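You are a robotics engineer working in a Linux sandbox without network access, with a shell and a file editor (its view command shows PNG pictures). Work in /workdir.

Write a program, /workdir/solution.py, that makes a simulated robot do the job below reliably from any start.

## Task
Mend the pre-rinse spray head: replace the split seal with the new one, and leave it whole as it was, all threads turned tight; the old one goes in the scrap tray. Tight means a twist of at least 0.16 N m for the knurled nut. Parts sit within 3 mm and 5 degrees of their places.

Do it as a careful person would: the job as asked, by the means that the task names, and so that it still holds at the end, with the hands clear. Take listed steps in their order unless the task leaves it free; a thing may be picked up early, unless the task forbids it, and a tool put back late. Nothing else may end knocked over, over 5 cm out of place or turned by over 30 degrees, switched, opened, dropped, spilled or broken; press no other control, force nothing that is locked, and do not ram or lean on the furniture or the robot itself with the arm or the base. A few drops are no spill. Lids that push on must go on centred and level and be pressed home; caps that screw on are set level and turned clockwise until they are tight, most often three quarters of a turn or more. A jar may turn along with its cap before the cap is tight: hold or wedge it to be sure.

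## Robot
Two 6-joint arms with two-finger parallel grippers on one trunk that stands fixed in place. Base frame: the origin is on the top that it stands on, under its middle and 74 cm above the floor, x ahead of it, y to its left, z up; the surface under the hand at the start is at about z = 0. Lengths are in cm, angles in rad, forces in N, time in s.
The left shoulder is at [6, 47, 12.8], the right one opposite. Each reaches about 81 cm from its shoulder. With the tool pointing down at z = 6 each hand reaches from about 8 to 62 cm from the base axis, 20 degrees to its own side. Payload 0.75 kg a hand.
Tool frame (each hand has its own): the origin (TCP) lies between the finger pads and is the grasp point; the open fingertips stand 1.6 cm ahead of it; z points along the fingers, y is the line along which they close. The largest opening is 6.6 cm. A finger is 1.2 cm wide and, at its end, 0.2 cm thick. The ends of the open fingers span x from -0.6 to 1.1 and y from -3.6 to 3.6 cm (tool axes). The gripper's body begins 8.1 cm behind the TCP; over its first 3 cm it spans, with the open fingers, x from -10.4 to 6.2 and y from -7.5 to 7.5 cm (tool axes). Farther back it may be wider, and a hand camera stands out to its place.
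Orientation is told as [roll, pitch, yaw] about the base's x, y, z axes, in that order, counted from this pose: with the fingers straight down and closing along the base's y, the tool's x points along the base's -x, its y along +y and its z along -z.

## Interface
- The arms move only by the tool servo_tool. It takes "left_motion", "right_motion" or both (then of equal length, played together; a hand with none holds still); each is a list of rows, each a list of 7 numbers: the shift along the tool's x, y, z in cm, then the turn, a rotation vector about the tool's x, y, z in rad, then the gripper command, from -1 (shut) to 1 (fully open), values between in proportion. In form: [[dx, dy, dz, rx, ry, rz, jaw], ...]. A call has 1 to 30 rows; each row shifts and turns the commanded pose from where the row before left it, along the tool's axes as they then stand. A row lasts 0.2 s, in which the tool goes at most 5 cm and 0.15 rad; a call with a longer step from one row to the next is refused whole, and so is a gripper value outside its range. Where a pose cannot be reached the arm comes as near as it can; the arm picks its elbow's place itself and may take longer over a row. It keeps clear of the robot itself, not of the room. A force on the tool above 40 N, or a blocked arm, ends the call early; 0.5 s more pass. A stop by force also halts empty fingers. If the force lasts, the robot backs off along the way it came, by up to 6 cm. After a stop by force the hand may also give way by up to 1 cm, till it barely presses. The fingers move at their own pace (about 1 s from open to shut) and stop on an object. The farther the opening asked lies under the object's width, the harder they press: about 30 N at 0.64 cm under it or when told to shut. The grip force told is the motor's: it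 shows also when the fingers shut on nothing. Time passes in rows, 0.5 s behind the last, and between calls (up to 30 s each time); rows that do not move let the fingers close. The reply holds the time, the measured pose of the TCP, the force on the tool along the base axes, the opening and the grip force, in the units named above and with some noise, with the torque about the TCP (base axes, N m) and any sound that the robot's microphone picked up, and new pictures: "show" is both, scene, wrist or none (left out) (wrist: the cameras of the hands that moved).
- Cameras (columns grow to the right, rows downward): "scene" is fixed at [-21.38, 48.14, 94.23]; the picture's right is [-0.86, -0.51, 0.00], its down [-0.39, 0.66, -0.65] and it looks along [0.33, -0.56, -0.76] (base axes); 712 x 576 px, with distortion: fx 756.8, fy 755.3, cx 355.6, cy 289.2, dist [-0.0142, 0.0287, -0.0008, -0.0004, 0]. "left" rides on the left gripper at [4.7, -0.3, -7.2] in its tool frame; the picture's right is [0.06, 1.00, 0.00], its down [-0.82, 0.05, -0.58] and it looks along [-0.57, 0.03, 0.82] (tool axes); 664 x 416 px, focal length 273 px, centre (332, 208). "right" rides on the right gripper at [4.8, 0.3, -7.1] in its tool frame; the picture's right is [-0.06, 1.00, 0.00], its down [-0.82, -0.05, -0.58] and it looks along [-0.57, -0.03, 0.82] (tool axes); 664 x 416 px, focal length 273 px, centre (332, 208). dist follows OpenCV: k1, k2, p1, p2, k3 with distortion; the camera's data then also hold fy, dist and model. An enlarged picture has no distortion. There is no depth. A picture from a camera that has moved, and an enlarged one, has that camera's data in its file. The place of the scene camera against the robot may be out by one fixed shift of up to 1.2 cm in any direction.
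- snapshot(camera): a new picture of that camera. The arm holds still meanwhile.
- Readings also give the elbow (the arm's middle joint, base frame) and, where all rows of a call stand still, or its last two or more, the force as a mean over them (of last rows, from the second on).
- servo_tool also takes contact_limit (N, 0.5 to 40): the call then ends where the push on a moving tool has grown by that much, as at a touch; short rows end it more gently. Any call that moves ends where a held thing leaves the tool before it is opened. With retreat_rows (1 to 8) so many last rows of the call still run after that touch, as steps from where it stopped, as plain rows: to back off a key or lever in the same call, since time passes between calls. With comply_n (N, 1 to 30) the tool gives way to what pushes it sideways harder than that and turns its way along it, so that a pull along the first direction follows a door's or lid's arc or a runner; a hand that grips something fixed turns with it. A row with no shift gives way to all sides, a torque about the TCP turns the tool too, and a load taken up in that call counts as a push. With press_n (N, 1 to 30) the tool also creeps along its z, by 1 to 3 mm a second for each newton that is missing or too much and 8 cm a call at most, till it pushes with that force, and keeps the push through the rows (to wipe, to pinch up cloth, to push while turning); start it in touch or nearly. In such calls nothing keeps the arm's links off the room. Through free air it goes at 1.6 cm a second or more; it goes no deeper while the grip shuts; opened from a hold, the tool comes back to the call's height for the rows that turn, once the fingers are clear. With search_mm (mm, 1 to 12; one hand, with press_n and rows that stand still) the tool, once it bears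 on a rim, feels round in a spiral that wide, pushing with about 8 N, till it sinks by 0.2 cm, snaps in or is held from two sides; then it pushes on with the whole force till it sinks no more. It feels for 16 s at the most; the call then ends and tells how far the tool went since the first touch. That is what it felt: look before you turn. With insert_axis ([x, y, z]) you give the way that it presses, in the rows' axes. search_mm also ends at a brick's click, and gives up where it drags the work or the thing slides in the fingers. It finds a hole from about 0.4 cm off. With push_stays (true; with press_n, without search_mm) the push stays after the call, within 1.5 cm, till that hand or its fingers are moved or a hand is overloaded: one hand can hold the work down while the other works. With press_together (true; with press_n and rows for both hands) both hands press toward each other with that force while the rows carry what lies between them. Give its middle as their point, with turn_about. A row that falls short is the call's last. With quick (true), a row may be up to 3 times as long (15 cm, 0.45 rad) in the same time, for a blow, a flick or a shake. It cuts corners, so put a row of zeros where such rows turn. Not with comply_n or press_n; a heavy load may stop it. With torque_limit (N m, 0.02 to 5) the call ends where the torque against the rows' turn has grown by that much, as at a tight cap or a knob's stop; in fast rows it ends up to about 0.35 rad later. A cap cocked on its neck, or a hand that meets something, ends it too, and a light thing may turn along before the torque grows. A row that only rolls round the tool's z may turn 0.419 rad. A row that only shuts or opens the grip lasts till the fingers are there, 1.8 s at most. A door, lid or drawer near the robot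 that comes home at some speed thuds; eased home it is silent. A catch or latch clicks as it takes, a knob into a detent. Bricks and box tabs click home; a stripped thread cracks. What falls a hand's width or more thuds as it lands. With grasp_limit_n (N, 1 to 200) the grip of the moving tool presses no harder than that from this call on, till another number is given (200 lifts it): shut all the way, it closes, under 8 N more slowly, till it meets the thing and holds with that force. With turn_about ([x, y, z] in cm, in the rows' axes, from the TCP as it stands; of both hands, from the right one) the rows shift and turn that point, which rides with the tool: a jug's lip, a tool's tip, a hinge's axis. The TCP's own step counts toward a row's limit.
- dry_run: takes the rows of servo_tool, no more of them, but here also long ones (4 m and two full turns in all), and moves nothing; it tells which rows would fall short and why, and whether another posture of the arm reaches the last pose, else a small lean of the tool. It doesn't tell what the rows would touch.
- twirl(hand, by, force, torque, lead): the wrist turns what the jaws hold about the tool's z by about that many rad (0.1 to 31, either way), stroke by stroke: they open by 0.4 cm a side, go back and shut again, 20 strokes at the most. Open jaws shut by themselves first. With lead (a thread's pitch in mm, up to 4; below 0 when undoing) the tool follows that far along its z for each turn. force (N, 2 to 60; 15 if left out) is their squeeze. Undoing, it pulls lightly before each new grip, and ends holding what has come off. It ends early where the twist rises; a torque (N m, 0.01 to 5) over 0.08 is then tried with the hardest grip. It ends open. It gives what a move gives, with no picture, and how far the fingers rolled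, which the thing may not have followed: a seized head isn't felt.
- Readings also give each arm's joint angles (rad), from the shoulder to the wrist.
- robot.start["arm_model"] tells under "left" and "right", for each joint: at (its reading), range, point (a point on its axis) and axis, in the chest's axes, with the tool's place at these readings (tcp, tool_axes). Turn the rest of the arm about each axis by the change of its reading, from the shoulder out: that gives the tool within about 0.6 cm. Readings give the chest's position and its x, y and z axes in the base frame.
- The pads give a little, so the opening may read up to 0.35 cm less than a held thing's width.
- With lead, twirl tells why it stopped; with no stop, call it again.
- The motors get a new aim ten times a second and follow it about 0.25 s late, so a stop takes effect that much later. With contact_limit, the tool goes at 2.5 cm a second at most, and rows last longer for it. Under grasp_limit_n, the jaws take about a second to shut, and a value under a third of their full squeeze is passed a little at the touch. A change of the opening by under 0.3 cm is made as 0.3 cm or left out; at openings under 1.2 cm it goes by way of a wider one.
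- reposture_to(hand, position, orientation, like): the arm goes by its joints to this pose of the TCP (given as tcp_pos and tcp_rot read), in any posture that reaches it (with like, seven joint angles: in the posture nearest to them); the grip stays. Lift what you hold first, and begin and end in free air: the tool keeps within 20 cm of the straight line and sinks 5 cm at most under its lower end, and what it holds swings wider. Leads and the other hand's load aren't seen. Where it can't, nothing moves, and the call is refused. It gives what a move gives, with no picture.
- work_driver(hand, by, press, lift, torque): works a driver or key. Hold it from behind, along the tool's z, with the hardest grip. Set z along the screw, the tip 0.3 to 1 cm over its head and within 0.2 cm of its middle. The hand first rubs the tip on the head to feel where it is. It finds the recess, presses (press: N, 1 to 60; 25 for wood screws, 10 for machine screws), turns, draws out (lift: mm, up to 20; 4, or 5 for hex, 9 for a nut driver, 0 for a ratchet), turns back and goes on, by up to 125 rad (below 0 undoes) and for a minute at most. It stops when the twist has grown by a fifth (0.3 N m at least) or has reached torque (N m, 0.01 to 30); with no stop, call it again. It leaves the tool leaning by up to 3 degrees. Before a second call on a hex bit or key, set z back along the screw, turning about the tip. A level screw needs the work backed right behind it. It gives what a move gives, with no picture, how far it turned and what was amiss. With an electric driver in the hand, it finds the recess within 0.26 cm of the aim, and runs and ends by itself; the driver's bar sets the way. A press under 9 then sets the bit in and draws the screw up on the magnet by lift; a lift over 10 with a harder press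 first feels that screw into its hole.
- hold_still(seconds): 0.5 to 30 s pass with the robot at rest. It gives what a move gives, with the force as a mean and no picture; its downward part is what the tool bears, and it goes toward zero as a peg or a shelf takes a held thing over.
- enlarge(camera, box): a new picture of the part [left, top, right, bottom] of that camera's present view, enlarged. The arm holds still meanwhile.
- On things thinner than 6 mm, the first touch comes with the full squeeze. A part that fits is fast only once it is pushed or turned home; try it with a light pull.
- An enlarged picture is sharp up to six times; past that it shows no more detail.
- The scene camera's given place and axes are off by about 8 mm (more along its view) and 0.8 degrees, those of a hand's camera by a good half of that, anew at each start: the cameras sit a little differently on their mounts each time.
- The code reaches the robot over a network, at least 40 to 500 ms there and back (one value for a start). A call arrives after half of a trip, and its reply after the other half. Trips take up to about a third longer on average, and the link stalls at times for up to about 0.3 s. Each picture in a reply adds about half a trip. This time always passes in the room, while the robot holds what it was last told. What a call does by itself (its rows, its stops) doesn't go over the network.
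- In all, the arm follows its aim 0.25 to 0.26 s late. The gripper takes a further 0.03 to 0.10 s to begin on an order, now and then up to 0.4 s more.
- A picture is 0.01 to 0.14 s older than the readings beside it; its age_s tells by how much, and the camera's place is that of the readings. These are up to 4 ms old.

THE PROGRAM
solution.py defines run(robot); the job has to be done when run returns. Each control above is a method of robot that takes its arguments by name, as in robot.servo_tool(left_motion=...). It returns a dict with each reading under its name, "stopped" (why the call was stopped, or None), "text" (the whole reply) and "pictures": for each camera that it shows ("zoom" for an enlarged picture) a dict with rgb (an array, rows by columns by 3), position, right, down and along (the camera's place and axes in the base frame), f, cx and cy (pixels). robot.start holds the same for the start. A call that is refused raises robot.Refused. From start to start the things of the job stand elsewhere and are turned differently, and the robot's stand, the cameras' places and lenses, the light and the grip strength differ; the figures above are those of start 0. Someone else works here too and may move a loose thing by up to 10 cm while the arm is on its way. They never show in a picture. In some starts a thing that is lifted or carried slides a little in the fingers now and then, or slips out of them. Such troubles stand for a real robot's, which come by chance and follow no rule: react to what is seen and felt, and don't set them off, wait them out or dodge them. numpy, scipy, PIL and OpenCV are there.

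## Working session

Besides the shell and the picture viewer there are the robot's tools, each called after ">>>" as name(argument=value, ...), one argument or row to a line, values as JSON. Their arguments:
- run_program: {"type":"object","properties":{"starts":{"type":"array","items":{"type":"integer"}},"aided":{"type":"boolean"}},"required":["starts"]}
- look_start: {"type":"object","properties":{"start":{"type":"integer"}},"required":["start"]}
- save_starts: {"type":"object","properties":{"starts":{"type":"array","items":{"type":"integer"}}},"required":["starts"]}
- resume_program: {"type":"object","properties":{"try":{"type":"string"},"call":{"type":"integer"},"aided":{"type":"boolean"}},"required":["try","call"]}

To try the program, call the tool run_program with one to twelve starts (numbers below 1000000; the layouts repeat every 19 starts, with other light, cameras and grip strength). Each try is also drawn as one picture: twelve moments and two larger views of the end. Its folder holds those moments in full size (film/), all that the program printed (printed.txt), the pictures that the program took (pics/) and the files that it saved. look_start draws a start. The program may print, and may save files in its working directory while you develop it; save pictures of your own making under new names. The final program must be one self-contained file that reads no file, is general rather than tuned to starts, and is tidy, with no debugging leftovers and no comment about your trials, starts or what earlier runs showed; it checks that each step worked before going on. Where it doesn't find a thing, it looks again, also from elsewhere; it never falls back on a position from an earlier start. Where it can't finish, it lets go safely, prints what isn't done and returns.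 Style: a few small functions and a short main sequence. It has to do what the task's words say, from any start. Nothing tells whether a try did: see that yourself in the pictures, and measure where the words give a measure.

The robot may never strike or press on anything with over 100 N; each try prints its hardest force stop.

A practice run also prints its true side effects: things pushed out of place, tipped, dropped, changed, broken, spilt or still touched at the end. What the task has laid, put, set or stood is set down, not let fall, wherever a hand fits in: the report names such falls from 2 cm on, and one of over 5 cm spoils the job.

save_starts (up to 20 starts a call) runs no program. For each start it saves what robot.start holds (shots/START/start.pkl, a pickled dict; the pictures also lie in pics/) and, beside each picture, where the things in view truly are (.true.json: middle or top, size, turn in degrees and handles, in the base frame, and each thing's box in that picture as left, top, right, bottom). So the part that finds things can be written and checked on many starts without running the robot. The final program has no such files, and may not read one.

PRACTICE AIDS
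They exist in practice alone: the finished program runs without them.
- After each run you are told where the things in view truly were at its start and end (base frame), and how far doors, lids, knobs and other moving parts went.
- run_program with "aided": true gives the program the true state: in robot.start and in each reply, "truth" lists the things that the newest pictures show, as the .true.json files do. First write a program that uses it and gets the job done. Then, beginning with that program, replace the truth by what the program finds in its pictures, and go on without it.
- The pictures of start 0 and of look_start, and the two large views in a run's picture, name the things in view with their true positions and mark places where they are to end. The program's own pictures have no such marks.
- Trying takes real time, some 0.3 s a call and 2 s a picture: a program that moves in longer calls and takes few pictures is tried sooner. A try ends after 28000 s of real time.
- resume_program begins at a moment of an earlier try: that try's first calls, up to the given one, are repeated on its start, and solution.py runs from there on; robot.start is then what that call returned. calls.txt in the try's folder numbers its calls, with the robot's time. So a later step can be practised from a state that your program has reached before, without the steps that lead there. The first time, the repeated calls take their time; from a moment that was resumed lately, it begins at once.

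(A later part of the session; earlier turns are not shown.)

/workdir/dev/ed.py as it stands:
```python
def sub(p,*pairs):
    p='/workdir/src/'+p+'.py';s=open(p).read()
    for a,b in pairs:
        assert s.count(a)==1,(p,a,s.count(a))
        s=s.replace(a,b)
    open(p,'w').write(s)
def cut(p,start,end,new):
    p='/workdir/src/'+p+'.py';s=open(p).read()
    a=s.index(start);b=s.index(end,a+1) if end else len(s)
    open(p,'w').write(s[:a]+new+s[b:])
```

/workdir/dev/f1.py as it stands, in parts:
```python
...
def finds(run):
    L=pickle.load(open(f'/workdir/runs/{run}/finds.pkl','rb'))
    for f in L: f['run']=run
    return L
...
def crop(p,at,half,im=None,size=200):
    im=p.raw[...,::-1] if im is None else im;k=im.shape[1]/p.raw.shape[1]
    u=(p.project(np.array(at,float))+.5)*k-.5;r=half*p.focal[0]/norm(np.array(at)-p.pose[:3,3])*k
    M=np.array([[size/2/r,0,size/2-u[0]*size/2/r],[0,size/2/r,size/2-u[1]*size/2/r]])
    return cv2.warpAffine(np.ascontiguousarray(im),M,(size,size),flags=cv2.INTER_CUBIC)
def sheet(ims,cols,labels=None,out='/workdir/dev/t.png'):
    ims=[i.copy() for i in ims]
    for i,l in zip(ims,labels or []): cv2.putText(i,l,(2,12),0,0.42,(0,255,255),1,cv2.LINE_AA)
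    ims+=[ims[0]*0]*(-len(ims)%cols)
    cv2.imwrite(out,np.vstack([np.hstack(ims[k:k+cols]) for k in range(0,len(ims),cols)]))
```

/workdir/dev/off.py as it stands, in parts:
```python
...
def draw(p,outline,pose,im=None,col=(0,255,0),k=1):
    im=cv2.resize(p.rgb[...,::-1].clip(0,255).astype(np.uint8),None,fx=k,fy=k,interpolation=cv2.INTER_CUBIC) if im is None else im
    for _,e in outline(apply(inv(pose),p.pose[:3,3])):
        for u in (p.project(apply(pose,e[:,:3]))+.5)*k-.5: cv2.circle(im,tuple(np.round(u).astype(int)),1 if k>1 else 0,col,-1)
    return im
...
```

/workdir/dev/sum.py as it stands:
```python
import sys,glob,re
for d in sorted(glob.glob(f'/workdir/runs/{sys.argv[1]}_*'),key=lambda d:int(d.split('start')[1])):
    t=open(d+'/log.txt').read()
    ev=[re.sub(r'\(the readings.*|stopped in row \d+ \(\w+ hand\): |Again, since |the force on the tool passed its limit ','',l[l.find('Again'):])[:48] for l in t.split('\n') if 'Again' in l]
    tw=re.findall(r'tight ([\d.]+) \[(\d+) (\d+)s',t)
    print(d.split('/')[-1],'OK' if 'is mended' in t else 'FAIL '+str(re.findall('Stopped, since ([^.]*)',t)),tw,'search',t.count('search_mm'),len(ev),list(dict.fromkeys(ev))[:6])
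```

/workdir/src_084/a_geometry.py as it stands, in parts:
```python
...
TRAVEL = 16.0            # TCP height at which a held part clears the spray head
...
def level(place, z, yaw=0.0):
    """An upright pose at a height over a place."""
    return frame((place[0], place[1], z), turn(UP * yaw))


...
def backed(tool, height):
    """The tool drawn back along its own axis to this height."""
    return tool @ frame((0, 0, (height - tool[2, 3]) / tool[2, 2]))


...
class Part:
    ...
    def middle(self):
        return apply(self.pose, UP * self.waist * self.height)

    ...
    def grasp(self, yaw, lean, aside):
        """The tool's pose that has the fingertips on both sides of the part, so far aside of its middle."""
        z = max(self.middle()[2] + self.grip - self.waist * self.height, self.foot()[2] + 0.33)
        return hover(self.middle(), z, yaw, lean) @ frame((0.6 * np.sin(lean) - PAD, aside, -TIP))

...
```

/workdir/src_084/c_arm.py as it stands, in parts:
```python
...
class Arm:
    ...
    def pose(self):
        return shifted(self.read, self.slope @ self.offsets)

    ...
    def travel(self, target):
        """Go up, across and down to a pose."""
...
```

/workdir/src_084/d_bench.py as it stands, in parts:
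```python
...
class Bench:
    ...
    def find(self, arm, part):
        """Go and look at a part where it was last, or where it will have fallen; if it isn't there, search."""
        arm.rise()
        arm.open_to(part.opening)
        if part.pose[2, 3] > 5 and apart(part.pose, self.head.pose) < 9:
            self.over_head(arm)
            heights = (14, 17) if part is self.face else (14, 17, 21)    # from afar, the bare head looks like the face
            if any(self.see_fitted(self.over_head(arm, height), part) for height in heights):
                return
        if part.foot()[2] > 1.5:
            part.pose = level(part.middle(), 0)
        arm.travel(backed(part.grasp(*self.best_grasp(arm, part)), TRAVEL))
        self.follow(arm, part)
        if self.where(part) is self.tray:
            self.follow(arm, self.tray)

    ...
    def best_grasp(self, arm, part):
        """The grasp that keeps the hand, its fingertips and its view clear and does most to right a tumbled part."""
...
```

View /workdir/runs/085_start207/film.png

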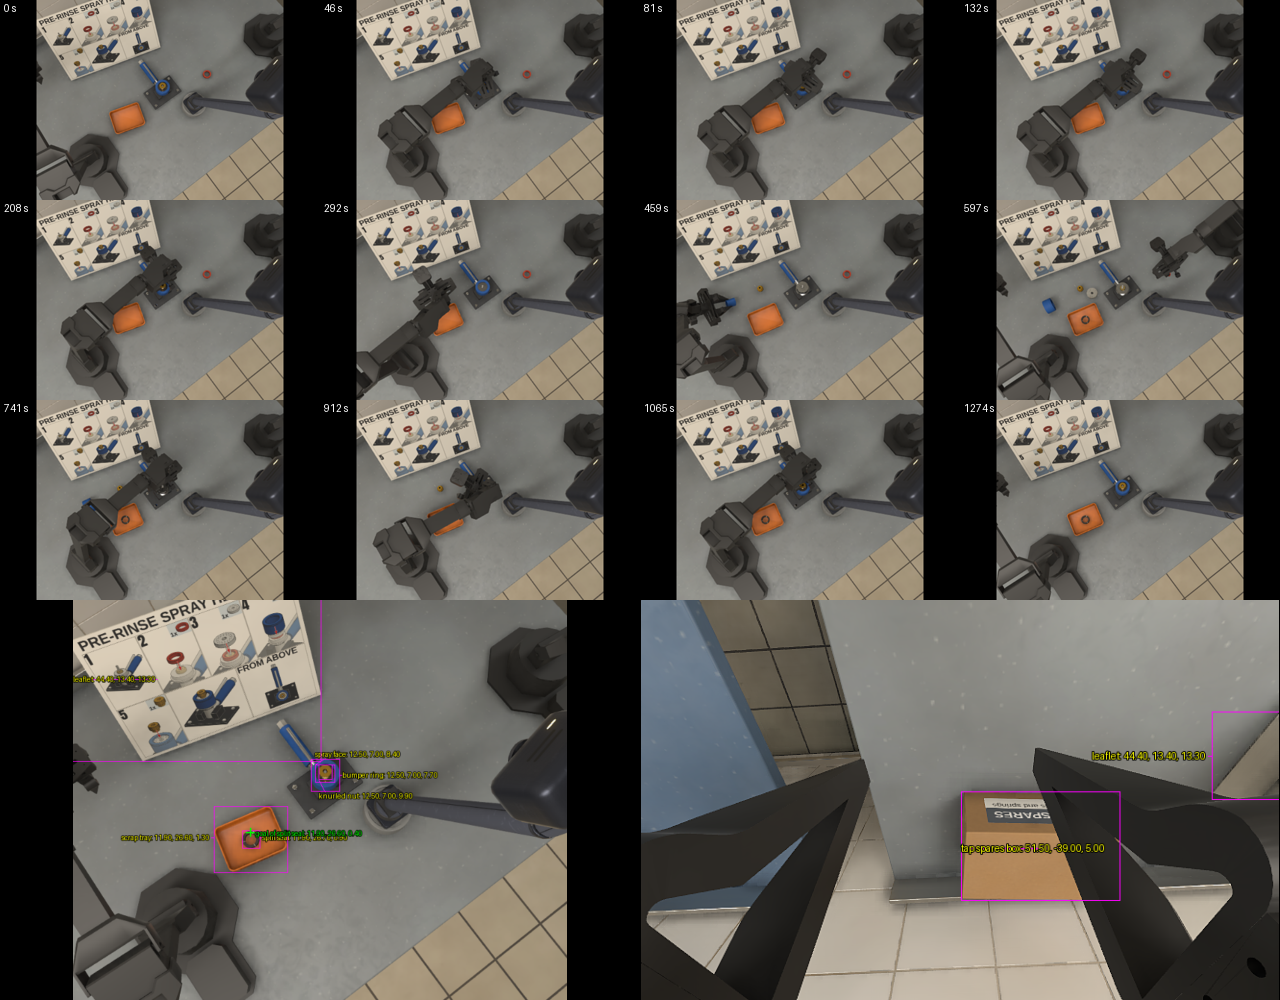

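```bash
cd /workdir && cat runs/0{63,64,65,79,80,85}*/log.txt | grep "sight spray face" | awk '{z=$NF; if (z>10) print $4,$5}' | sort | uniq -c | awk '{printf "%s:%s:%s ",$2,$3,$1}'; echo; cat > dev/f19.py <<'E'
from dev.f1 import *
ims=[];labs=[]
for f in finds('085_start200'):
    around,half,rests=f['args']
    if f['name']=='spray face' and rests and 395<f['n']<420:
        p=pic(f);q=f['result']
        im=cv2.resize(p.raw[...,::-1],None,fx=3,fy=3,interpolation=cv2.INTER_CUBIC)
        if q is not None: im=draw(p,face.outline,q,im,k=3)
        ims.append(crop(p,(15.43,-26.7,1),7,im,400));labs.append(f"{f['n']} {q is not None}")
sheet(ims,4,labs)
E
python3 -m dev.f19
```

```text
False:0.46:1 False:0.48:1 False:0.5:1 False:0.56:3 False:0.58:1 True:0.6:3 True:0.62:6 True:0.65:1 True:0.67:5 True:0.69:6 True:0.71:6 True:0.73:9 True:0.75:8 True:0.77:16 True:0.79:19 True:0.81:6 True:0.83:12 True:0.85:13 True:0.88:14 True:0.9:6 True:0.92:7 True:0.94:6 True:0.96:4 True:0.98:1 True:1.0:2 
```

View /workdir/dev/t.png

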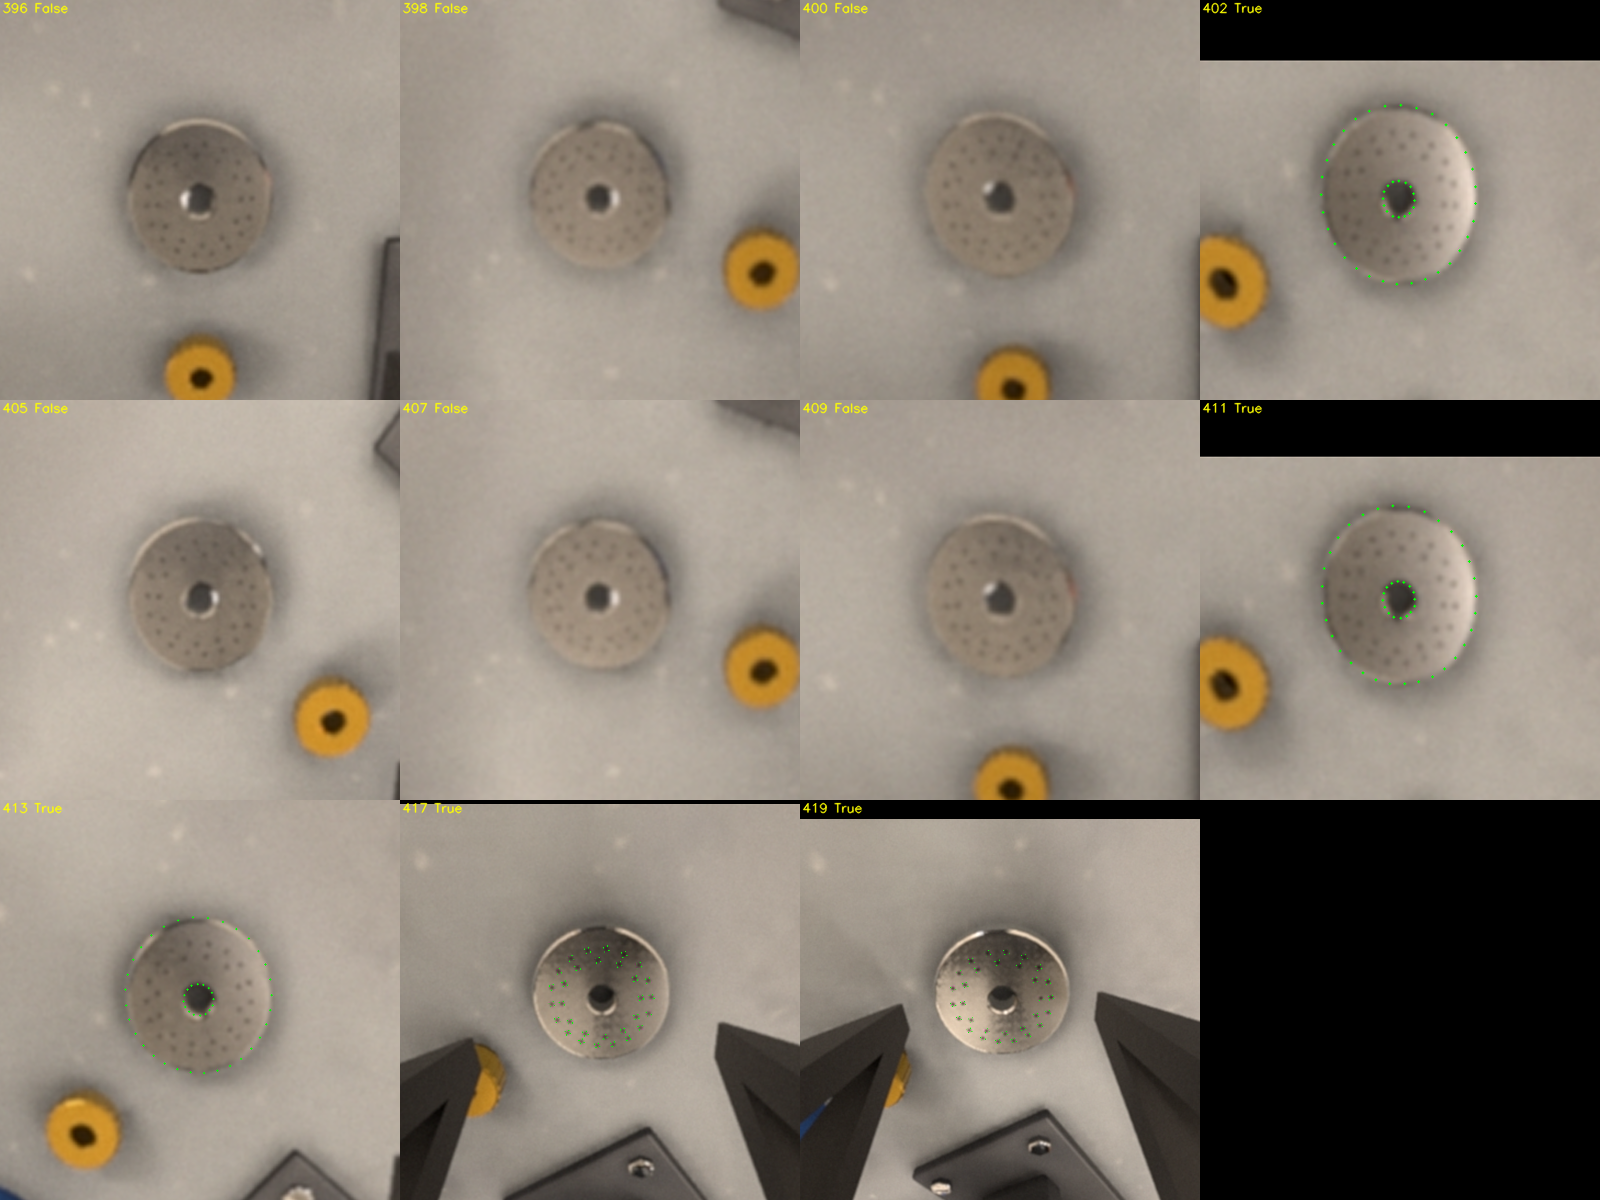

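```bash
cd /workdir && python3 - <<'E'
import sys;sys.path.insert(0,'/workdir/dev')
from ed import *
sub('d_bench',("""            part.pose = level(part.middle(), 0)
        arm.travel(backed(part.grasp(*self.best_grasp(arm, part)), TRAVEL))
""","""            part.pose, part.fallen = level(part.middle(), 0), True
        close = part is self.face and not part.fallen    # from afar, its chrome may blend into the bench
        arm.travel(backed(part.grasp(*self.best_grasp(arm, part)), 8 if close else TRAVEL))
"""))
E
dev/mk
```

```text
1340 solution.py
```

>>> run_program(
  starts=[208,209,210,211,212,213,214,215,216,217,218,219],
)

```text
start 208: the program ran to its end; ended at 1054 s after 755 calls; force stops 0; side effects: none; picture: runs/086_start208/film.png
truly, at the start (base frame, cm): new seal middle [16.0, -20.8, 0.5], turned 78.0 degrees; spray face middle [22.5, -13.0, 8.4], turned -90.0 degrees; bumper ring middle [22.5, -13.0, 7.7], turned -90.0 degrees; knurled nut middle [22.5, -13.0, 9.9], turned -90.0 degrees; spray scrap top [20.6, 10.9, 0.4], turned -56.0 degrees; leaflet middle [62.2, -6.6, 13.3], turned -89.0 degrees
truly, at the end (base frame, cm): spray face middle [22.5, -13.0, 8.4], turned -91.0 degrees; bumper ring middle [22.5, -13.0, 7.7], turned -90.0 degrees; knurled nut middle [22.5, -13.0, 9.9], turned 18.0 degrees; split seal middle [20.6, 10.8, 0.9], turned 45.0 degrees; spray scrap top [20.6, 10.9, 0.4], turned -56.0 degrees; tap spares box middle [61.5, -59.0, 5.0], turned -95.0 degrees
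The spray head is mended.

start 209: the program ran to its end; ended at 899 s after 756 calls; force stops 0; side effects: none; picture: runs/086_start209/film.png
truly, at the start (base frame, cm): new seal middle [6.5, -14.9, 0.5], turned -117.0 degrees; spray face middle [17.5, -8.0, 8.4], turned -90.0 degrees; bumper ring middle [17.5, -8.0, 7.7], turned -90.0 degrees; knurled nut middle [17.5, -8.0, 9.9], turned -90.0 degrees; spray scrap top [15.1, 6.9, 0.4], turned -110.0 degrees; leaflet middle [53.6, -8.1, 13.3], turned -86.0 degrees
truly, at the end (base frame, cm): spray face middle [17.5, -8.1, 8.4], turned -151.0 degrees; bumper ring middle [17.5, -8.0, 7.7], turned -89.0 degrees; knurled nut middle [17.5, -8.0, 9.9], turned 80.0 degrees; split seal middle [15.1, 6.8, 0.9], turned -78.0 degrees; spray scrap top [15.1, 6.9, 0.4], turned -110.0 degrees; tap spares box middle [56.5, -54.0, 5.0], turned -95.0 degrees
The spray head is mended.

start 210: the program ran to its end; ended at 948 s after 740 calls; force stops 0; side effects: none; picture: runs/086_start210/film.png
truly, at the start (base frame, cm): new seal middle [10.2, -14.7, 0.5], turned 115.0 degrees; spray face middle [12.5, 7.0, 8.4], turned -90.0 degrees; bumper ring middle [12.5, 7.0, 7.7], turned -90.0 degrees; knurled nut middle [12.5, 7.0, 9.9], turned -90.0 degrees; spray scrap top [3.6, 24.9, 0.4], turned -74.0 degrees; tap spares box middle [51.5, -39.0, 5.0], turned -95.0 degrees; leaflet middle [45.2, 11.0, 13.3], turned -106.0 degrees
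truly, at the end (base frame, cm): spray face middle [12.5, 7.1, 8.4], turned -91.0 degrees; bumper ring middle [12.5, 7.0, 7.7], turned -91.0 degrees; knurled nut middle [12.5, 7.0, 9.9], turned 113.0 degrees; split seal middle [3.4, 24.9, 0.9], turned -102.0 degrees; spray scrap top [3.6, 24.9, 0.4], turned -74.0 degrees; tap spares box middle [51.5, -39.0, 5.0], turned -95.0 degrees; scrap tray middle [3.6, 24.9, 1.3], turned -74.0 degrees; leaflet middle [45.2, 11.0, 13.3], turned -106.0 degrees
The spray head is mended.

start 211: the program ran to its end; ended at 919 s after 730 calls; force stops 0; side effects: none; picture: runs/086_start211/film.png
truly, at the start (base frame, cm): new seal middle [14.7, -24.7, 0.5], turned 139.0 degrees; spray face middle [12.5, -8.0, 8.4], turned -90.0 degrees; bumper ring middle [12.5, -8.0, 7.7], turned -90.0 degrees; knurled nut middle [12.5, -8.0, 9.9], turned -90.0 degrees; spray scrap top [16.7, 8.6, 0.4], turned -112.0 degrees; leaflet middle [41.0, 2.0, 13.3], turned -94.0 degrees; tap spares box middle [51.5, -54.0, 5.0], turned -95.0 degrees
truly, at the end (base frame, cm): spray face middle [12.5, -8.1, 8.4], turned -153.0 degrees; bumper ring middle [12.5, -8.0, 7.7], turned -90.0 degrees; knurled nut middle [12.5, -8.0, 9.9], turned 88.0 degrees; split seal middle [16.7, 8.6, 0.9], turned -76.0 degrees; spray scrap top [16.7, 8.6, 0.4], turned -112.0 degrees; tap spares box middle [51.5, -54.0, 5.0], turned -95.0 degrees
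Again, since the spray face is no longer under the hand.
The spray head is mended.

start 212: the program ran to its end; ended at 813 s after 714 calls; force stops 0; side effects: none; picture: runs/086_start212/film.png
truly, at the start (base frame, cm): new seal middle [25.4, -6.5, 0.5], turned 41.0 degrees; spray face middle [17.5, -3.0, 8.4], turned -90.0 degrees; bumper ring middle [17.5, -3.0, 7.7], turned -90.0 degrees; knurled nut middle [17.5, -3.0, 9.9], turned -90.0 degrees; spray scrap top [13.7, 11.7, 0.4], turned -74.0 degrees; leaflet middle [46.2, -8.4, 13.3], turned -75.0 degrees; scrap tray middle [13.7, 11.7, 1.3], turned -74.0 degrees
truly, at the end (base frame, cm): spray face middle [17.5, -3.1, 8.4], turned -94.0 degrees; bumper ring middle [17.5, -3.0, 7.7], turned -91.0 degrees; knurled nut middle [17.5, -3.0, 9.9], turned 77.0 degrees; split seal middle [13.6, 11.7, 0.9], turned -76.0 degrees; spray scrap top [13.7, 11.7, 0.4], turned -74.0 degrees; tap spares box middle [56.5, -49.0, 5.0], turned -95.0 degrees
The spray head is mended.

start 213: the program ran to its end; ended at 863 s after 745 calls; force stops 0; side effects: none; picture: runs/086_start213/film.png
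truly, at the start (base frame, cm): new seal middle [30.7, -15.0, 0.5], turned 177.0 degrees; spray face middle [22.5, 7.0, 8.4], turned -90.0 degrees; bumper ring middle [22.5, 7.0, 7.7], turned -90.0 degrees; knurled nut middle [22.5, 7.0, 9.9], turned -90.0 degrees; spray scrap top [27.4, 20.9, 0.4], turned -109.0 degrees; scrap tray middle [27.4, 20.9, 1.3], turned -109.0 degrees; leaflet middle [55.2, -4.3, 13.3], turned -99.0 degrees
truly, at the end (base frame, cm): spray face middle [22.5, 7.1, 8.4], turned -93.0 degrees; bumper ring middle [22.5, 7.0, 7.7], turned -91.0 degrees; knurled nut middle [22.5, 7.0, 9.9], turned 87.0 degrees; split seal middle [27.2, 21.1, 0.9], turned -91.0 degrees; spray scrap top [27.4, 20.9, 0.4], turned -109.0 degrees; scrap tray middle [27.4, 20.9, 1.3], turned -109.0 degrees; tap spares box middle [61.5, -39.0, 5.0], turned -95.0 degrees
The spray head is mended.

start 214: the program ran to its end; ended at 903 s after 767 calls; force stops 0; side effects: none; picture: runs/086_start214/film.png
truly, at the start (base frame, cm): new seal middle [11.9, -28.9, 0.5], turned 62.0 degrees; spray face middle [12.5, -8.0, 8.4], turned -90.0 degrees; bumper ring middle [12.5, -8.0, 7.7], turned -90.0 degrees; knurled nut middle [12.5, -8.0, 9.9], turned -90.0 degrees; spray scrap top [15.2, 8.3, 0.4], turned -104.0 degrees; tap spares box middle [51.5, -54.0, 5.0], turned -95.0 degrees
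truly, at the end (base frame, cm): spray face middle [12.5, -8.0, 8.4], turned -108.0 degrees; bumper ring middle [12.5, -8.0, 7.7], turned -89.0 degrees; knurled nut middle [12.5, -8.0, 9.9], turned 61.0 degrees; split seal middle [15.0, 8.3, 0.9], turned -106.0 degrees; spray scrap top [15.2, 8.3, 0.4], turned -104.0 degrees; tap spares box middle [51.5, -54.0, 5.0], turned -95.0 degrees
Again, since the spray face slipped out of the fingers.
The spray head is mended.

start 215: the program ran to its end; ended at 990 s after 801 calls; force stops 0; side effects: none; picture: runs/086_start215/film.png
truly, at the start (base frame, cm): new seal middle [5.5, -11.7, 0.5], turned 90.0 degrees; spray face middle [12.5, 2.0, 8.4], turned -90.0 degrees; bumper ring middle [12.5, 2.0, 7.7], turned -90.0 degrees; knurled nut middle [12.5, 2.0, 9.9], turned -90.0 degrees; spray scrap top [6.4, 22.8, 0.4], turned -95.0 degrees; leaflet middle [44.4, -4.4, 13.3], turned -80.0 degrees; scrap tray middle [6.4, 22.8, 1.3], turned -95.0 degrees
truly, at the end (base frame, cm): spray face middle [12.5, 2.1, 8.4], turned -86.0 degrees; bumper ring middle [12.5, 2.0, 7.7], turned -89.0 degrees; knurled nut middle [12.5, 2.0, 9.9], turned 104.0 degrees; split seal middle [6.4, 22.8, 0.9], turned -94.0 degrees; spray scrap top [6.4, 22.8, 0.4], turned -95.0 degrees; tap spares box middle [51.5, -44.0, 5.0], turned -95.0 degrees; scrap tray middle [6.4, 22.8, 1.3], turned -95.0 degrees
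Again, since the spray face is no longer under the hand.
Again, since the spray face slipped out of the fingers.
The spray head is mended.

start 216: the program ran to its end; ended at 946 s after 755 calls; force stops 1, the hardest at 40 N; side effects: none; picture: runs/086_start216/film.png
truly, at the start (base frame, cm): new seal middle [10.6, -21.4, 0.5], turned -161.0 degrees; spray face middle [22.5, 2.0, 8.4], turned -90.0 degrees; bumper ring middle [22.5, 2.0, 7.7], turned -90.0 degrees; knurled nut middle [22.5, 2.0, 9.9], turned -90.0 degrees; spray scrap top [14.6, 22.5, 0.4], turned -87.0 degrees; leaflet middle [57.9, -2.9, 13.3], turned -96.0 degrees; scrap tray middle [14.6, 22.5, 1.3], turned -87.0 degrees
truly, at the end (base frame, cm): spray face middle [22.5, 2.0, 8.4], turned -19.0 degrees; bumper ring middle [22.5, 2.0, 7.7], turned -91.0 degrees; knurled nut middle [22.5, 2.0, 9.9], turned -46.0 degrees; split seal middle [14.6, 22.5, 0.9], turned -91.0 degrees; spray scrap top [14.6, 22.5, 0.4], turned -87.0 degrees; scrap tray middle [14.6, 22.5, 1.3], turned -87.0 degrees; tap spares box middle [61.5, -44.0, 5.0], turned -95.0 degrees
Again, since the spray face is no longer under the hand.
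The spray head is mended.

start 217: the program ran to its end; ended at 1001 s after 786 calls; force stops 0; side effects: none; picture: runs/086_start217/film.png
truly, at the start (base frame, cm): new seal middle [29.5, -17.4, 0.5], turned 41.0 degrees; spray face middle [27.5, -8.0, 8.4], turned -90.0 degrees; bumper ring middle [27.5, -8.0, 7.7], turned -90.0 degrees; knurled nut middle [27.5, -8.0, 9.9], turned -90.0 degrees; spray scrap top [35.7, 22.9, 0.4], turned -97.0 degrees; scrap tray middle [35.7, 22.9, 1.3], turned -97.0 degrees; leaflet middle [66.7, 0.0, 13.3], turned -93.0 degrees
truly, at the end (base frame, cm): spray face middle [27.5, -8.0, 8.4], turned -87.0 degrees; bumper ring middle [27.5, -8.0, 7.7], turned -90.0 degrees; knurled nut middle [27.5, -8.0, 9.9], turned 44.0 degrees; split seal middle [35.4, 23.1, 0.9], turned -81.0 degrees; spray scrap top [35.7, 22.9, 0.4], turned -97.0 degrees; scrap tray middle [35.7, 22.9, 1.3], turned -97.0 degrees
Again, since the spray face slipped out of the fingers.
The spray head is mended.

start 218: the program ran to its end; ended at 1092 s after 807 calls; force stops 0; side effects: none; picture: runs/086_start218/film.png
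truly, at the start (base frame, cm): new seal middle [30.3, -14.0, 0.5], turned 179.0 degrees; spray face middle [27.5, -3.0, 8.4], turned -90.0 degrees; bumper ring middle [27.5, -3.0, 7.7], turned -90.0 degrees; knurled nut middle [27.5, -3.0, 9.9], turned -90.0 degrees; spray scrap top [18.2, 11.6, 0.4], turned -53.0 degrees; scrap tray middle [18.2, 11.6, 1.3], turned -53.0 degrees; leaflet middle [58.4, 5.7, 13.3], turned -102.0 degrees
truly, at the end (base frame, cm): spray face middle [27.5, -3.1, 8.4], turned -93.0 degrees; bumper ring middle [27.5, -3.0, 7.7], turned -86.0 degrees; knurled nut middle [27.5, -3.0, 9.9], turned 70.0 degrees; split seal middle [18.1, 11.3, 0.9], turned -102.0 degrees; spray scrap top [18.2, 11.6, 0.4], turned -53.0 degrees
The spray head is mended.

start 219: the program ran to its end; ended at 898 s after 678 calls; force stops 0; side effects: none; picture: runs/086_start219/film.png
truly, at the start (base frame, cm): new seal middle [15.8, -15.7, 0.5], turned -110.0 degrees; spray face middle [22.5, -13.0, 8.4], turned -90.0 degrees; bumper ring middle [22.5, -13.0, 7.7], turned -90.0 degrees; knurled nut middle [22.5, -13.0, 9.9], turned -90.0 degrees; spray scrap top [16.1, 6.0, 0.4], turned -91.0 degrees; leaflet middle [48.2, -1.4, 13.3], turned -72.0 degrees
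truly, at the end (base frame, cm): spray face middle [22.5, -13.0, 8.4], turned -93.0 degrees; bumper ring middle [22.5, -13.0, 7.7], turned -90.0 degrees; knurled nut middle [22.5, -13.0, 9.9], turned 65.0 degrees; split seal middle [16.0, 6.1, 0.9], turned -77.0 degrees; spray scrap top [16.1, 6.0, 0.4], turned -91.0 degrees; tap spares box middle [61.5, -59.0, 5.0], turned -95.0 degrees
Again, since the knurled nut is no longer under the hand.
Again, since the knurled nut wasn't where it was last seen.
The spray head is mended.
```

```bash
cd /workdir && python3 dev/sum.py 086 | cut -c1-200; for s in 211 215 216; do echo == $s; grep -B5 -A7 "spray face is no longer" runs/086_start$s/log.txt | cut -c1-150; done; echo; grep -B8 -A12 STOP runs/086_start216/log.txt | cut -c1-220
```

```text
086_start208 OK [('0.31', '732', '1014')] search 0 0 []
086_start209 OK [('0.32', '734', '864')] search 2 0 []
086_start210 OK [('0.31', '724', '924')] search 1 0 []
086_start211 OK [('0.31', '708', '881')] search 1 1 ['the spray face is no longer under the hand.']
086_start212 OK [('0.32', '692', '777')] search 1 0 []
086_start213 OK [('0.32', '730', '843')] search 0 0 []
086_start214 OK [('0.36', '745', '867')] search 1 1 ['the spray face slipped out of the fingers.']
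086_start215 OK [('0.3', '785', '966')] search 0 2 ['the spray face is no longer under the hand.', 'the spray face slipped out of the fingers.']
086_start216 OK [('0.34', '738', '921')] search 1 1 ['the spray face is no longer under the hand.']
086_start217 OK [('0.29', '762', '964')] search 1 2 ['the spray face slipped out of the fingers.']
086_start218 OK [('0.32', '783', '1048')] search 0 0 []
086_start219 OK [('0.31', '655', '861')] search 1 2 ['the knurled nut is no longer under the hand.', "the knurled nut wasn't where it was last seen."]
== 211
   fitted new seal True 1.0 [ 0.03  0.01 -0.12 -0.07  0.13  0.  ]
  find right spray face [367 454s]
   sight spray face True 1.0 [  9.21 -25.64   0.15] tilt 0.2 30.0 z 7.9 
  pick right spray face [372 461s]
   sight spray face False 0.01 [  9.21 -25.64   0.15] tilt 0.2 30.0 z 6.1 
Again, since the spray face is no longer under the hand.
  find right spray face [375 465s]
   grasp [-1.04  0.    0.  ]
   sight spray face True 0.9 [ 14.03 -31.36   0.13] tilt 1.0 30.0 z 7.8 
  pick right spray face [379 472s]
   grasp [0.52 0.17 0.  ]
   sight spray face True 1.0 [ 14.32 -31.26   0.18] tilt 0.3 30.0 z 6.2 
   sight spray face True 1.0 [ 14.35 -31.29   0.13] tilt 0.4 30.0 z 3.4 
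== 215
  find left spray face [395 482s]
   sight spray face True 1.0 [23.63 10.99  0.02] tilt 0.2 30.0 z 8.3 
  pick left spray face [400 489s]
   sight spray face True 1.0 [23.63 10.99  0.  ] tilt 0.3 30.0 z 6.0 
   sight spray face False 0.12 [23.63 10.99  0.  ] tilt 0.3 30.0 z 3.1 
Again, since the spray face is no longer under the hand.
  find left spray face [405 495s]
   grasp [-1.04  0.    0.  ]
   sight spray face True 1.0 [21.42  6.32 -0.  ] tilt 0.2 31.0 z 8.0 
  pick left spray face [410 504s]
   grasp [1.32 0.34 0.  ]
   sight spray face True 1.0 [21.35  6.47  0.  ] tilt 0.1 31.0 z 6.2 
   sight spray face True 1.0 [21.32  6.43  0.01] tilt 0.2 31.0 z 3.0 
== 216
  find left spray face [401 508s]
   sight spray face True 1.0 [26.09 26.53  0.02] tilt 0.1 30.0 z 7.9 
  pick left spray face [406 515s]
   sight spray face True 1.0 [26.09 26.56 -0.01] tilt 0.2 30.0 z 6.1 
   sight spray face False 0.11 [26.09 26.56 -0.01] tilt 0.2 30.0 z 3.1 
Again, since the spray face is no longer under the hand.
  find left spray face [410 520s]
   grasp [-1.04  0.    0.  ]
   sight spray face True 1.0 [30.6  22.08  0.  ] tilt 0.9 30.0 z 7.8 
  pick left spray face [416 530s]
   grasp [-1.31  0.    0.  ]
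   sight spray face True 1.0 [30.74 22.19  0.03] tilt 0.2 31.0 z 6.1 
   sight spray face True 1.0 [30.74 22.22  0.05] tilt 0.5 31.0 z 3.3 
```

```bash
cd /workdir && grep -n "press" runs/086_start216/log.txt | cut -c1-220; grep -n -i "force\|stopp" runs/086_start216/calls.txt | head -5 | cut -c1-200; grep -B6 -A25 "slipped" runs/086_start217/log.txt | cut -c1-140 | head -70
```

```text
92:   press 8 {'search_mm': 3} [23.68  3.89  8.82] [3.3, 8.7, 4.6] None
139:   press 6 {} [23.63  3.76 11.2 ] [-0.2, 0.7, 8.0] None
140:   press 14 {} [23.65  3.79 11.17] [0.8, -1.8, 18.1] None
142:   press 22 {} [23.63  3.87 11.08] [-0.3, -1.0, 26.9] None
   STOP
     [239 315s] right 1 rows [ 0.05 -0.09 -1.6  -0.03 -0.02 -0.  ] jaw -1.00 -> [27.51, -7.48, 9.77] F [2.4, 4.3, -3.6] w 4.59 
     [240 316s] right 1 rows [-0.02  0.01 -0.6  -0.01 -0.01  0.  ] jaw -1.00 -> [27.53, -7.47, 10.27] F [3.8, 6.1, -4.1] w 4.59 
     [241 317s] right 1 rows [ 0.    0.01 -0.6  -0.01 -0.01 -0.  ] jaw -1.00 -> [27.57, -7.48, 10.79] F [3.4, 8.0, -4.3] w 4.59 
     [242 318s] right 1 rows [ 0.04  0.03 -0.6  -0.01 -0.01 -0.  ] jaw -1.00 -> [27.54, -7.38, 11.6] F [7.5, 13.0, -1.3] w 4.69 
     [243 319s] right 1 rows [ 0.   -0.06 -0.6  -0.01 -0.01  0.  ] jaw -1.00 -> [27.54, -7.43, 11.64] F [-1.7, -2.6, -0.8] w 0.71 stopped in
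Again, since the spray face slipped out of the fingers.
  find right spray face [244 321s]
   reg 0.93 err [ 0.24 -1.97  0.08 -0.99  0.87  2.64] z 15.8
   reg 0.89 err [ 0.27 -1.99  0.09 -1.    0.87  2.56] z 14.1
   fitted spray face True 1.0 [-0.07 -0.03  0.02 -0.13 -0.14 30.55]
  pick right spray face [252 330s]
   reg 0.87 err [ 0.25 -1.96  0.08 -1.01  0.82  2.45] z 11.3
   creep False [-0.03 -0.02  0.03] F [-5.8, -11.7, -1.7]
   shut 4.59 32.8
   creep False [ 0.01  0.06 -0.08] F [7.4, 15.2, 0.8]
  lay_down right spray face [264 342s]
   place [ 21.6 -33.4   0. ] 0
   held spray face 0.95 [0.3  0.01 1.99] [ 1.26 -1.19] w 4.59 bel [ 21.08 -33.57  14.6 ] 
   creep False [ 0.09  0.08 -0.08] F [-3.7, -3.6, 5.8]
  find right spray face [280 360s]
   grasp [0.27 0.   0.  ]
   sight spray face True 1.0 [ 21.66 -33.35  -0.  ] tilt 0.1 31.0 z 7.8 
  find right split seal [285 367s]
   reg 0.95 err [ 0.27 -1.93  0.11 -1.18  1.01  2.55] z 16.0
   reg 0.87 err [ 0.24 -1.96  0.1  -0.94  0.8   2.57] z 13.5
   fitted split seal True 0.87 [0. 0. 0. 0. 0. 0.]
  pick right split seal [292 377s]
   reg 0.84 err [ 0.25 -1.97  0.07 -0.99  0.93  2.51] z 10.0
   creep False [ 0.05 -0.07 -0.04] F [-6.5, -12.0, -1.9]
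   shut 3.47 33.4
   creep False [-0.04  0.02  0.03] F [0.4, 2.9, -5.6]
--
   STOP
     [451 566s] right 1 rows [-0.03  0.1   0.35  0.01  0.01 -0.  ] jaw 0.90 -> [22.19, -31.48, 2.08] F [-5.6, -6.6, 1.6] w 6.29 
     [452 567s] right 1 rows [ 0.13 -0.17  0.22  0.01  0.01  0.  ] jaw 0.90 -> [22.23, -31.36, 2.01] F [-2.0, -2.6, 2.7] w 6.29 
     [453 568s] right 2 rows [0. 0. 0. 0. 0. 0.] jaw -1.00 -> [22.2, -31.37, 1.97] F [-2.8, -3.4, 0.4] w 4.59 
     [454 570s] right 3 rows [-0.41  0.35 -3.23 -0.02 -0.02  0.  ] jaw -1.00 -> [22.26, -31.31, 4.5] F [0.4, 1.7, -9.3] w 4.59 
     [455 572s] right 6 rows [ -0.03  -0.25 -11.46   0.     0.     0.  ] jaw -1.00 -> [22.29, -31.23, 13.85] F [0.1, -0.8, -1.5] w 0.0 stopp
Again, since the spray face slipped out of the fingers.
  find right spray face [457 575s]
   sight spray face True 0.85 [ 21.79 -33.32  -0.22] tilt 0.1 40.0 z 15.9 
  pick right spray face [461 580s]
   sight spray face True 1.0 [ 21.79 -33.28   0.02] tilt 0.3 31.0 z 5.9 
   sight spray face True 1.0 [ 21.77 -33.26   0.  ] tilt 0.3 31.0 z 3.0 
   creep False [ 0.01  0.1  -0.06] F [-5.5, -7.0, 2.6]
   shut 4.56 32.8
  fit_on right spray face [475 597s]
   held spray face 0.99 [0.25 0.02 2.  ] [ 2.57 -2.15] w 4.56 bel [27.71 -9.19 14.55] 
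   held spray face 0.98 [0.25 0.02 1.99] [ 2.47 -2.29] w 4.56 bel [27.67 -9.54 11.57] 
   creep True [0.01 0.04 0.09] F [-5.8, -8.6, -0.3]
  find right spray face [501 623s]
   reg 0.95 err [ 0.22 -1.98  0.08 -0.9   0.83  2.64] z 16.3
   reg 0.93 err [ 0.22 -1.98  0.07 -0.99  0.75  2.58] z 14.2
   fitted spray face True 1.0 [-0.08 -0.04  0.02 -0.13 -0.41 36.65]
  find right bumper ring [506 628s]
   sight bumper ring True 1.0 [ 17.14 -19.89  -0.09] tilt 0.8 0.0 z 16.2 
  pick right bumper ring [511 635s]
   sight bumper ring True 1.0 [ 17.1  -19.9   -0.09] tilt 0.8 0.0 z 8.6 
   sight bumper ring True 1.0 [ 17.1  -19.91  -0.03] tilt 0.4 0.0 z 5.5 
   creep False [ 0.03  0.08 -0.08] F [-4.3, -10.0, -0.2]
   shut 2.82 32.3
  fit_on right bumper ring [530 656s]
   held bumper ring 1.0 [0.26 0.07 3.  ] [ 2.3 -1.4] w 2.82 bel [27.39 -9.2  14.75] 
   held bumper ring 0.94 [0.26 0.07 3.  ] [ 2.31 -1.42] w 2.82 bel [27.56 -9.44 12.53] 
```

```bash
cd /workdir && tail -32 runs/086_start216/log.txt | cut -c1-400; head -3 runs/086_start216/calls.txt | cut -c1-200; grep -n "STOP" runs/086_start216/log.txt; grep -c . runs/086_start216/calls.txt; grep -v "^[0-9 ]*[0-9.]* *s* *servo_tool *$" runs/086_start216/calls.txt | tail -5 | cut -c1-200
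```

```text
   press 6 {} [23.63  3.76 11.2 ] [-0.2, 0.7, 8.0] None
   press 14 {} [23.65  3.79 11.17] [0.8, -1.8, 18.1] None
   SOUND [550 674s] ['snap']
   press 22 {} [23.63  3.87 11.08] [-0.3, -1.0, 26.9] None
  find left knurled nut [551 675s]
   sight knurled nut True 1.0 [24.87 17.28 -0.45] tilt 0.2 0.0 z 16.3 
  pick left knurled nut [555 681s]
   sight knurled nut True 1.0 [24.8  17.34 -0.2 ] tilt 0.2 0.0 z 6.7 
   sight knurled nut True 1.0 [24.79 17.35 -0.16] tilt 0.4 -0.0 z 4.0 
   creep False [ 0.03 -0.05 -0.11] F [-6.2, 9.2, 0.4]
   shut 2.42 32.7
  fit_on left knurled nut [579 708s]
   held knurled nut 1.0 [ 0.23 -0.04  2.16] [2.55 2.31] w 2.42 bel [23.43  3.64 14.86] 
   held knurled nut 1.0 [ 0.2  -0.06  2.18] [3.12 2.76] w 2.42 bel [23.38  3.84 11.93] 
   creep True [ 0.03  0.03 -0.21] F [-8.4, 22.4, 0.0]
  find left knurled nut [599 728s]
   reg 0.98 err [ 0.98  2.23  0.16  0.9  -0.15  1.73] z 16.4
   reg 0.98 err [ 1.    2.21  0.17  0.88 -0.13  1.64] z 14.1
   fitted knurled nut True 0.98 [-0.08  0.02  0.64 -0.05  1.03 -0.  ]
   reg 0.97 err [ 1.01  2.24  0.17  0.83 -0.11  1.76] z 15.8
   reg 0.98 err [ 1.01  2.2   0.14  0.82 -0.11  1.7 ] z 14.2
(0.57) 0.01 (0.50) 0.04 (0.47) 0.04 (0.44) 0.06 (0.38) 0.06 (0.33) 0.07 (0.28) 0.07 (0.20) -0.01 (0.12) 0.06 (0.03) 0.08 (0.02) 0.04 (-0.01) 0.07 (-0.07) 0.04 (-0.06) -0.01 (-0.16) 0.05 (-0.14) (-0.05) 0.20 0.26 0.31 0.29 0.28 0.20 0.15 0.10 0.19 0.26 0.31 0.34 
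 tight 0.34 [738 921s]
  find left split seal [738 921s]
   sight split seal True 1.0 [14.91 24.1  -0.28] tilt 0.2 0.0 z 16.0 
   sight scrap tray True 1.0 [14.83 24.11 -0.18] tilt 0.4 -87.0 z 16.0 
   reg 0.96 err [ 0.97  2.2   0.14  0.84 -0.15  1.72] z 16.0
   reg 0.98 err [ 1.01  2.19  0.18  0.86 -0.05  1.76] z 14.0
   reg 0.97 err [ 0.99  2.18  0.18  0.92 -0.1   1.77] z 14.0
   fitted bumper ring True 0.98 [-0.04  0.01 -0.   -0.01 -0.59  0.  ]
   fitted knurled nut True 0.98 [-0.09 -0.   -0.06 -0.37  0.64  0.01]
The spray head is mended.
1 3.1 s servo_tool
2 4.0 s servo_tool
3 4.8 s servo_tool
755
7 10.8 s snapshot
388 486.8 s hold_still
```

```bash
cd /workdir && grep -l Stopped runs/065*/log.txt; f=$(grep -l Stopped runs/065*/log.txt); grep -n -A22 "slipped" $f | cut -c1-140 | head -40; cat dev/tp; cat dev/inj.py
```

```text
runs/065_start156/log.txt
27:Again, since the knurled nut slipped out of the fingers.
28-  find left knurled nut [164 256s]
29-   reg 0.92 err [-2.69 -2.01 -0.04 -5.02  0.89 -0.15] z 15.5
30-   reg 0.92 err [-2.67 -2.03  0.01 -4.97  0.81 -0.05] z 13.5
31-   fitted knurled nut False 0.0 [-0.29 -0.43  5.7   0.25 -1.12 -0.77]
32-   reg 0.91 err [-2.66 -2.01  0.03 -5.01  0.77 -0.11] z 16.7
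33-   fitted knurled nut False 0.0 [-0.29 -0.43  5.7   0.25 -1.12 -0.77]
34-   reg 0.97 err [-2.63 -1.96  0.04 -5.18  0.41  0.17] z 21.0
35-   fitted knurled nut False 0.0 [-0.29 -0.43  5.7   0.25 -1.12 -0.77]
36-   grasp [ 0.79 -0.68]
37-   sight knurled nut False 0.53 [20.78  5.66  0.  ] tilt 0.0 -0.0 z 15.9 
38-Again, since the knurled nut wasn't where it was last seen.
39-  find left knurled nut [186 290s]
40-   grasp [ 1.51 -0.51]
41-   sight knurled nut True 0.87 [28.9  23.05 -0.03] tilt 89.6 40.0 z 15.9 
42-   sight scrap tray True 0.96 [26.63 20.29 -0.59] tilt 2.2 70.0 z 15.9 
43-  pick left knurled nut [192 303s]
44-   grasp [0.7 0. ]
45-   sight knurled nut True 0.97 [28.94 23.13 -0.01] tilt 90.2 42.0 z 7.4 
46-   sight knurled nut True 0.93 [28.92 23.17  0.01] tilt 89.8 42.0 z 4.7 
47-   creep True [-0.14  0.13  0.24] F [-4.5, 4.1, 2.9]
48-   shut 2.33 32.7
49-   STOP
--
55:Again, since the knurled nut slipped out of the fingers.
56-  find left knurled nut [225 344s]
57-   grasp [ 1.05 -0.17]
58-   sight knurled nut True 0.99 [30.15 22.58 -0.02] tilt 90.1 42.0 z 16.2 
59-   sight scrap tray True 1.0 [26.48 20.43 -0.16] tilt 0.5 72.0 z 16.2 
60-  pick left knurled nut [232 354s]
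61-   grasp [0.74 0.  ]
62-   sight knurled nut True 0.96 [30.14 22.66 -0.  ] tilt 89.8 43.0 z 7.6 
63-   sight knurled nut True 0.88 [30.15 22.72  0.04] tilt 90.1 43.0 z 4.5 
64-   creep True [ 0.04 -0.02  2.22] F [-1.8, 1.6, 5.4]
65-Again, since the fingers shut to 0.0 cm, not on the knurled nut.
66-  find left knurled nut [249 376s]
67-   grasp [1.01 0.51]
68-   sight knurled nut True 0.91 [30.22 22.43 -0.05] tilt 91.1 43.0 z 15.7 
69-   sight scrap tray True 1.0 [26.29 20.92 -0.07] tilt 0.1 72.0 z 15.7 
70-  pick left knurled nut [255 385s]
#!/bin/bash
cd /workdir; sed "s/FOLDER/'$1'/;s/CALL/$2/;s/PART/'$3'/;s/GOAL/$4/" dev/t_p.py > /tmp/t.py; dev/mk /tmp/t.py

# ---- practice only: drop the load now and then, to exercise the recovery
_servo=Arm.servo;_inj={}
def _servo2(a,rows,**o):
    if not _inj: _inj.update(rng=np.random.default_rng(int(1000*np.abs(a.robot.start['left_joint angles']).sum()+1e4*np.abs(a.robot.start['left_force']).sum()+100*np.abs(a.robot.start['right_force']).sum())),n=0)
    rows=np.array(rows,float);g=_inj['rng']
    if a.load and not o and _inj['n']<DROPS and len(rows)>=2 and np.abs(rows[:,:3]).sum()>1.5 and g.random()<RATE.get(a.load.name,0.01)*len(rows):
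        k=g.integers(0,len(rows));_inj['n']+=1
        rows=np.vstack([rows[:k],[[*rows[k,:6],min((a.width+1.2+1.5*a.load.soft)/3.3-1,1)]]*min(2,len(rows)-k),[[0,0,0,0,0,0,min((a.width+1.2+1.5*a.load.soft)/3.3-1,1)]]*2,[[0,0,0,0,0,0,-1]]*2])
        print('   INJECT',a.load.name,_T(),a.pose[:3,3])
        a.note(a.robot.servo_tool(**{a.side+'_motion':rows.tolist()}));a.aim=a.read
        rows=[[0,0,0,0,0,0,-1]]*3
    return _servo(a,rows,**o)
Arm.servo=_servo2
DROPS=3;RATE={'knurled nut':0.03,'bumper ring':0.02,'spray face':0.02,'split seal':0.02,'new seal':0.03}
```

```bash
cd /workdir && grep -n -A16 "face slipped" runs/065_start156/log.txt | cut -c1-200 | head -30; tail -5 runs/065_start156/log.txt | cut -c1-200; cat dev/t_p.py; cat > dev/f20.py <<'E'
from dev.f1 import *
ims=[];labs=[];last=None
L=[f for f in finds('065_start156') if f['name']=='spray face' and f['args'][2]]
for f in L[2:]:
    try:p=pic(f)
    except KeyError: continue
    q=f['result'];last=q if q is not None else last
    if last is None: continue
    ims.append(crop(p,last[:3,3],5,None,260));labs.append(f"{f['n']} {q is not None} z{p.pose[2,3]:.0f}")
    if len(ims)>=18: break
sheet(ims,6,labs)
E
python3 -m dev.f20
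```

```text
Again, since the place for the knurled nut isn't free.
  lay_down left knurled nut [332 660s]
   place [22.6 31.6  0. ] 1.4
   held knurled nut 0.97 [1.74 0.   1.3 ] [-54.33   0.  ] w 2.48 bel [22.46 30.91 14.94] 
Again, since the place for the knurled nut isn't free.

def trial(robot):
    b=restore(robot,FOLDER,CALL);p=getattr(b,PART)
    p.fallen=p.moved=True
    if p.pose[2,3]<5: p.pose=level(p.middle(),0)
    try: persist(b.bring,p,GOAL)
    except GiveUp as e: print(e)
    finally: _log[:]=[l[:175]+'\n'*(len(l)>175) if 'STOP' not in l else l for l in _log if not re.search('held|  find|reg |fitted.*False',l)][:24]Traceback (most recent call last):
  File "<frozen runpy>", line 203, in _run_module_as_main
  File "<frozen runpy>", line 88, in _run_code
  File "/workdir/dev/f20.py", line 11, in <module>
    sheet(ims,6,labs)
    ~~~~~^^^^^^^^^^^^
  File "/workdir/dev/f1.py", line 29, in sheet
    ims+=[ims[0]*0]*(-len(ims)%cols)
          ~~~^^^
IndexError: list index out of range
```

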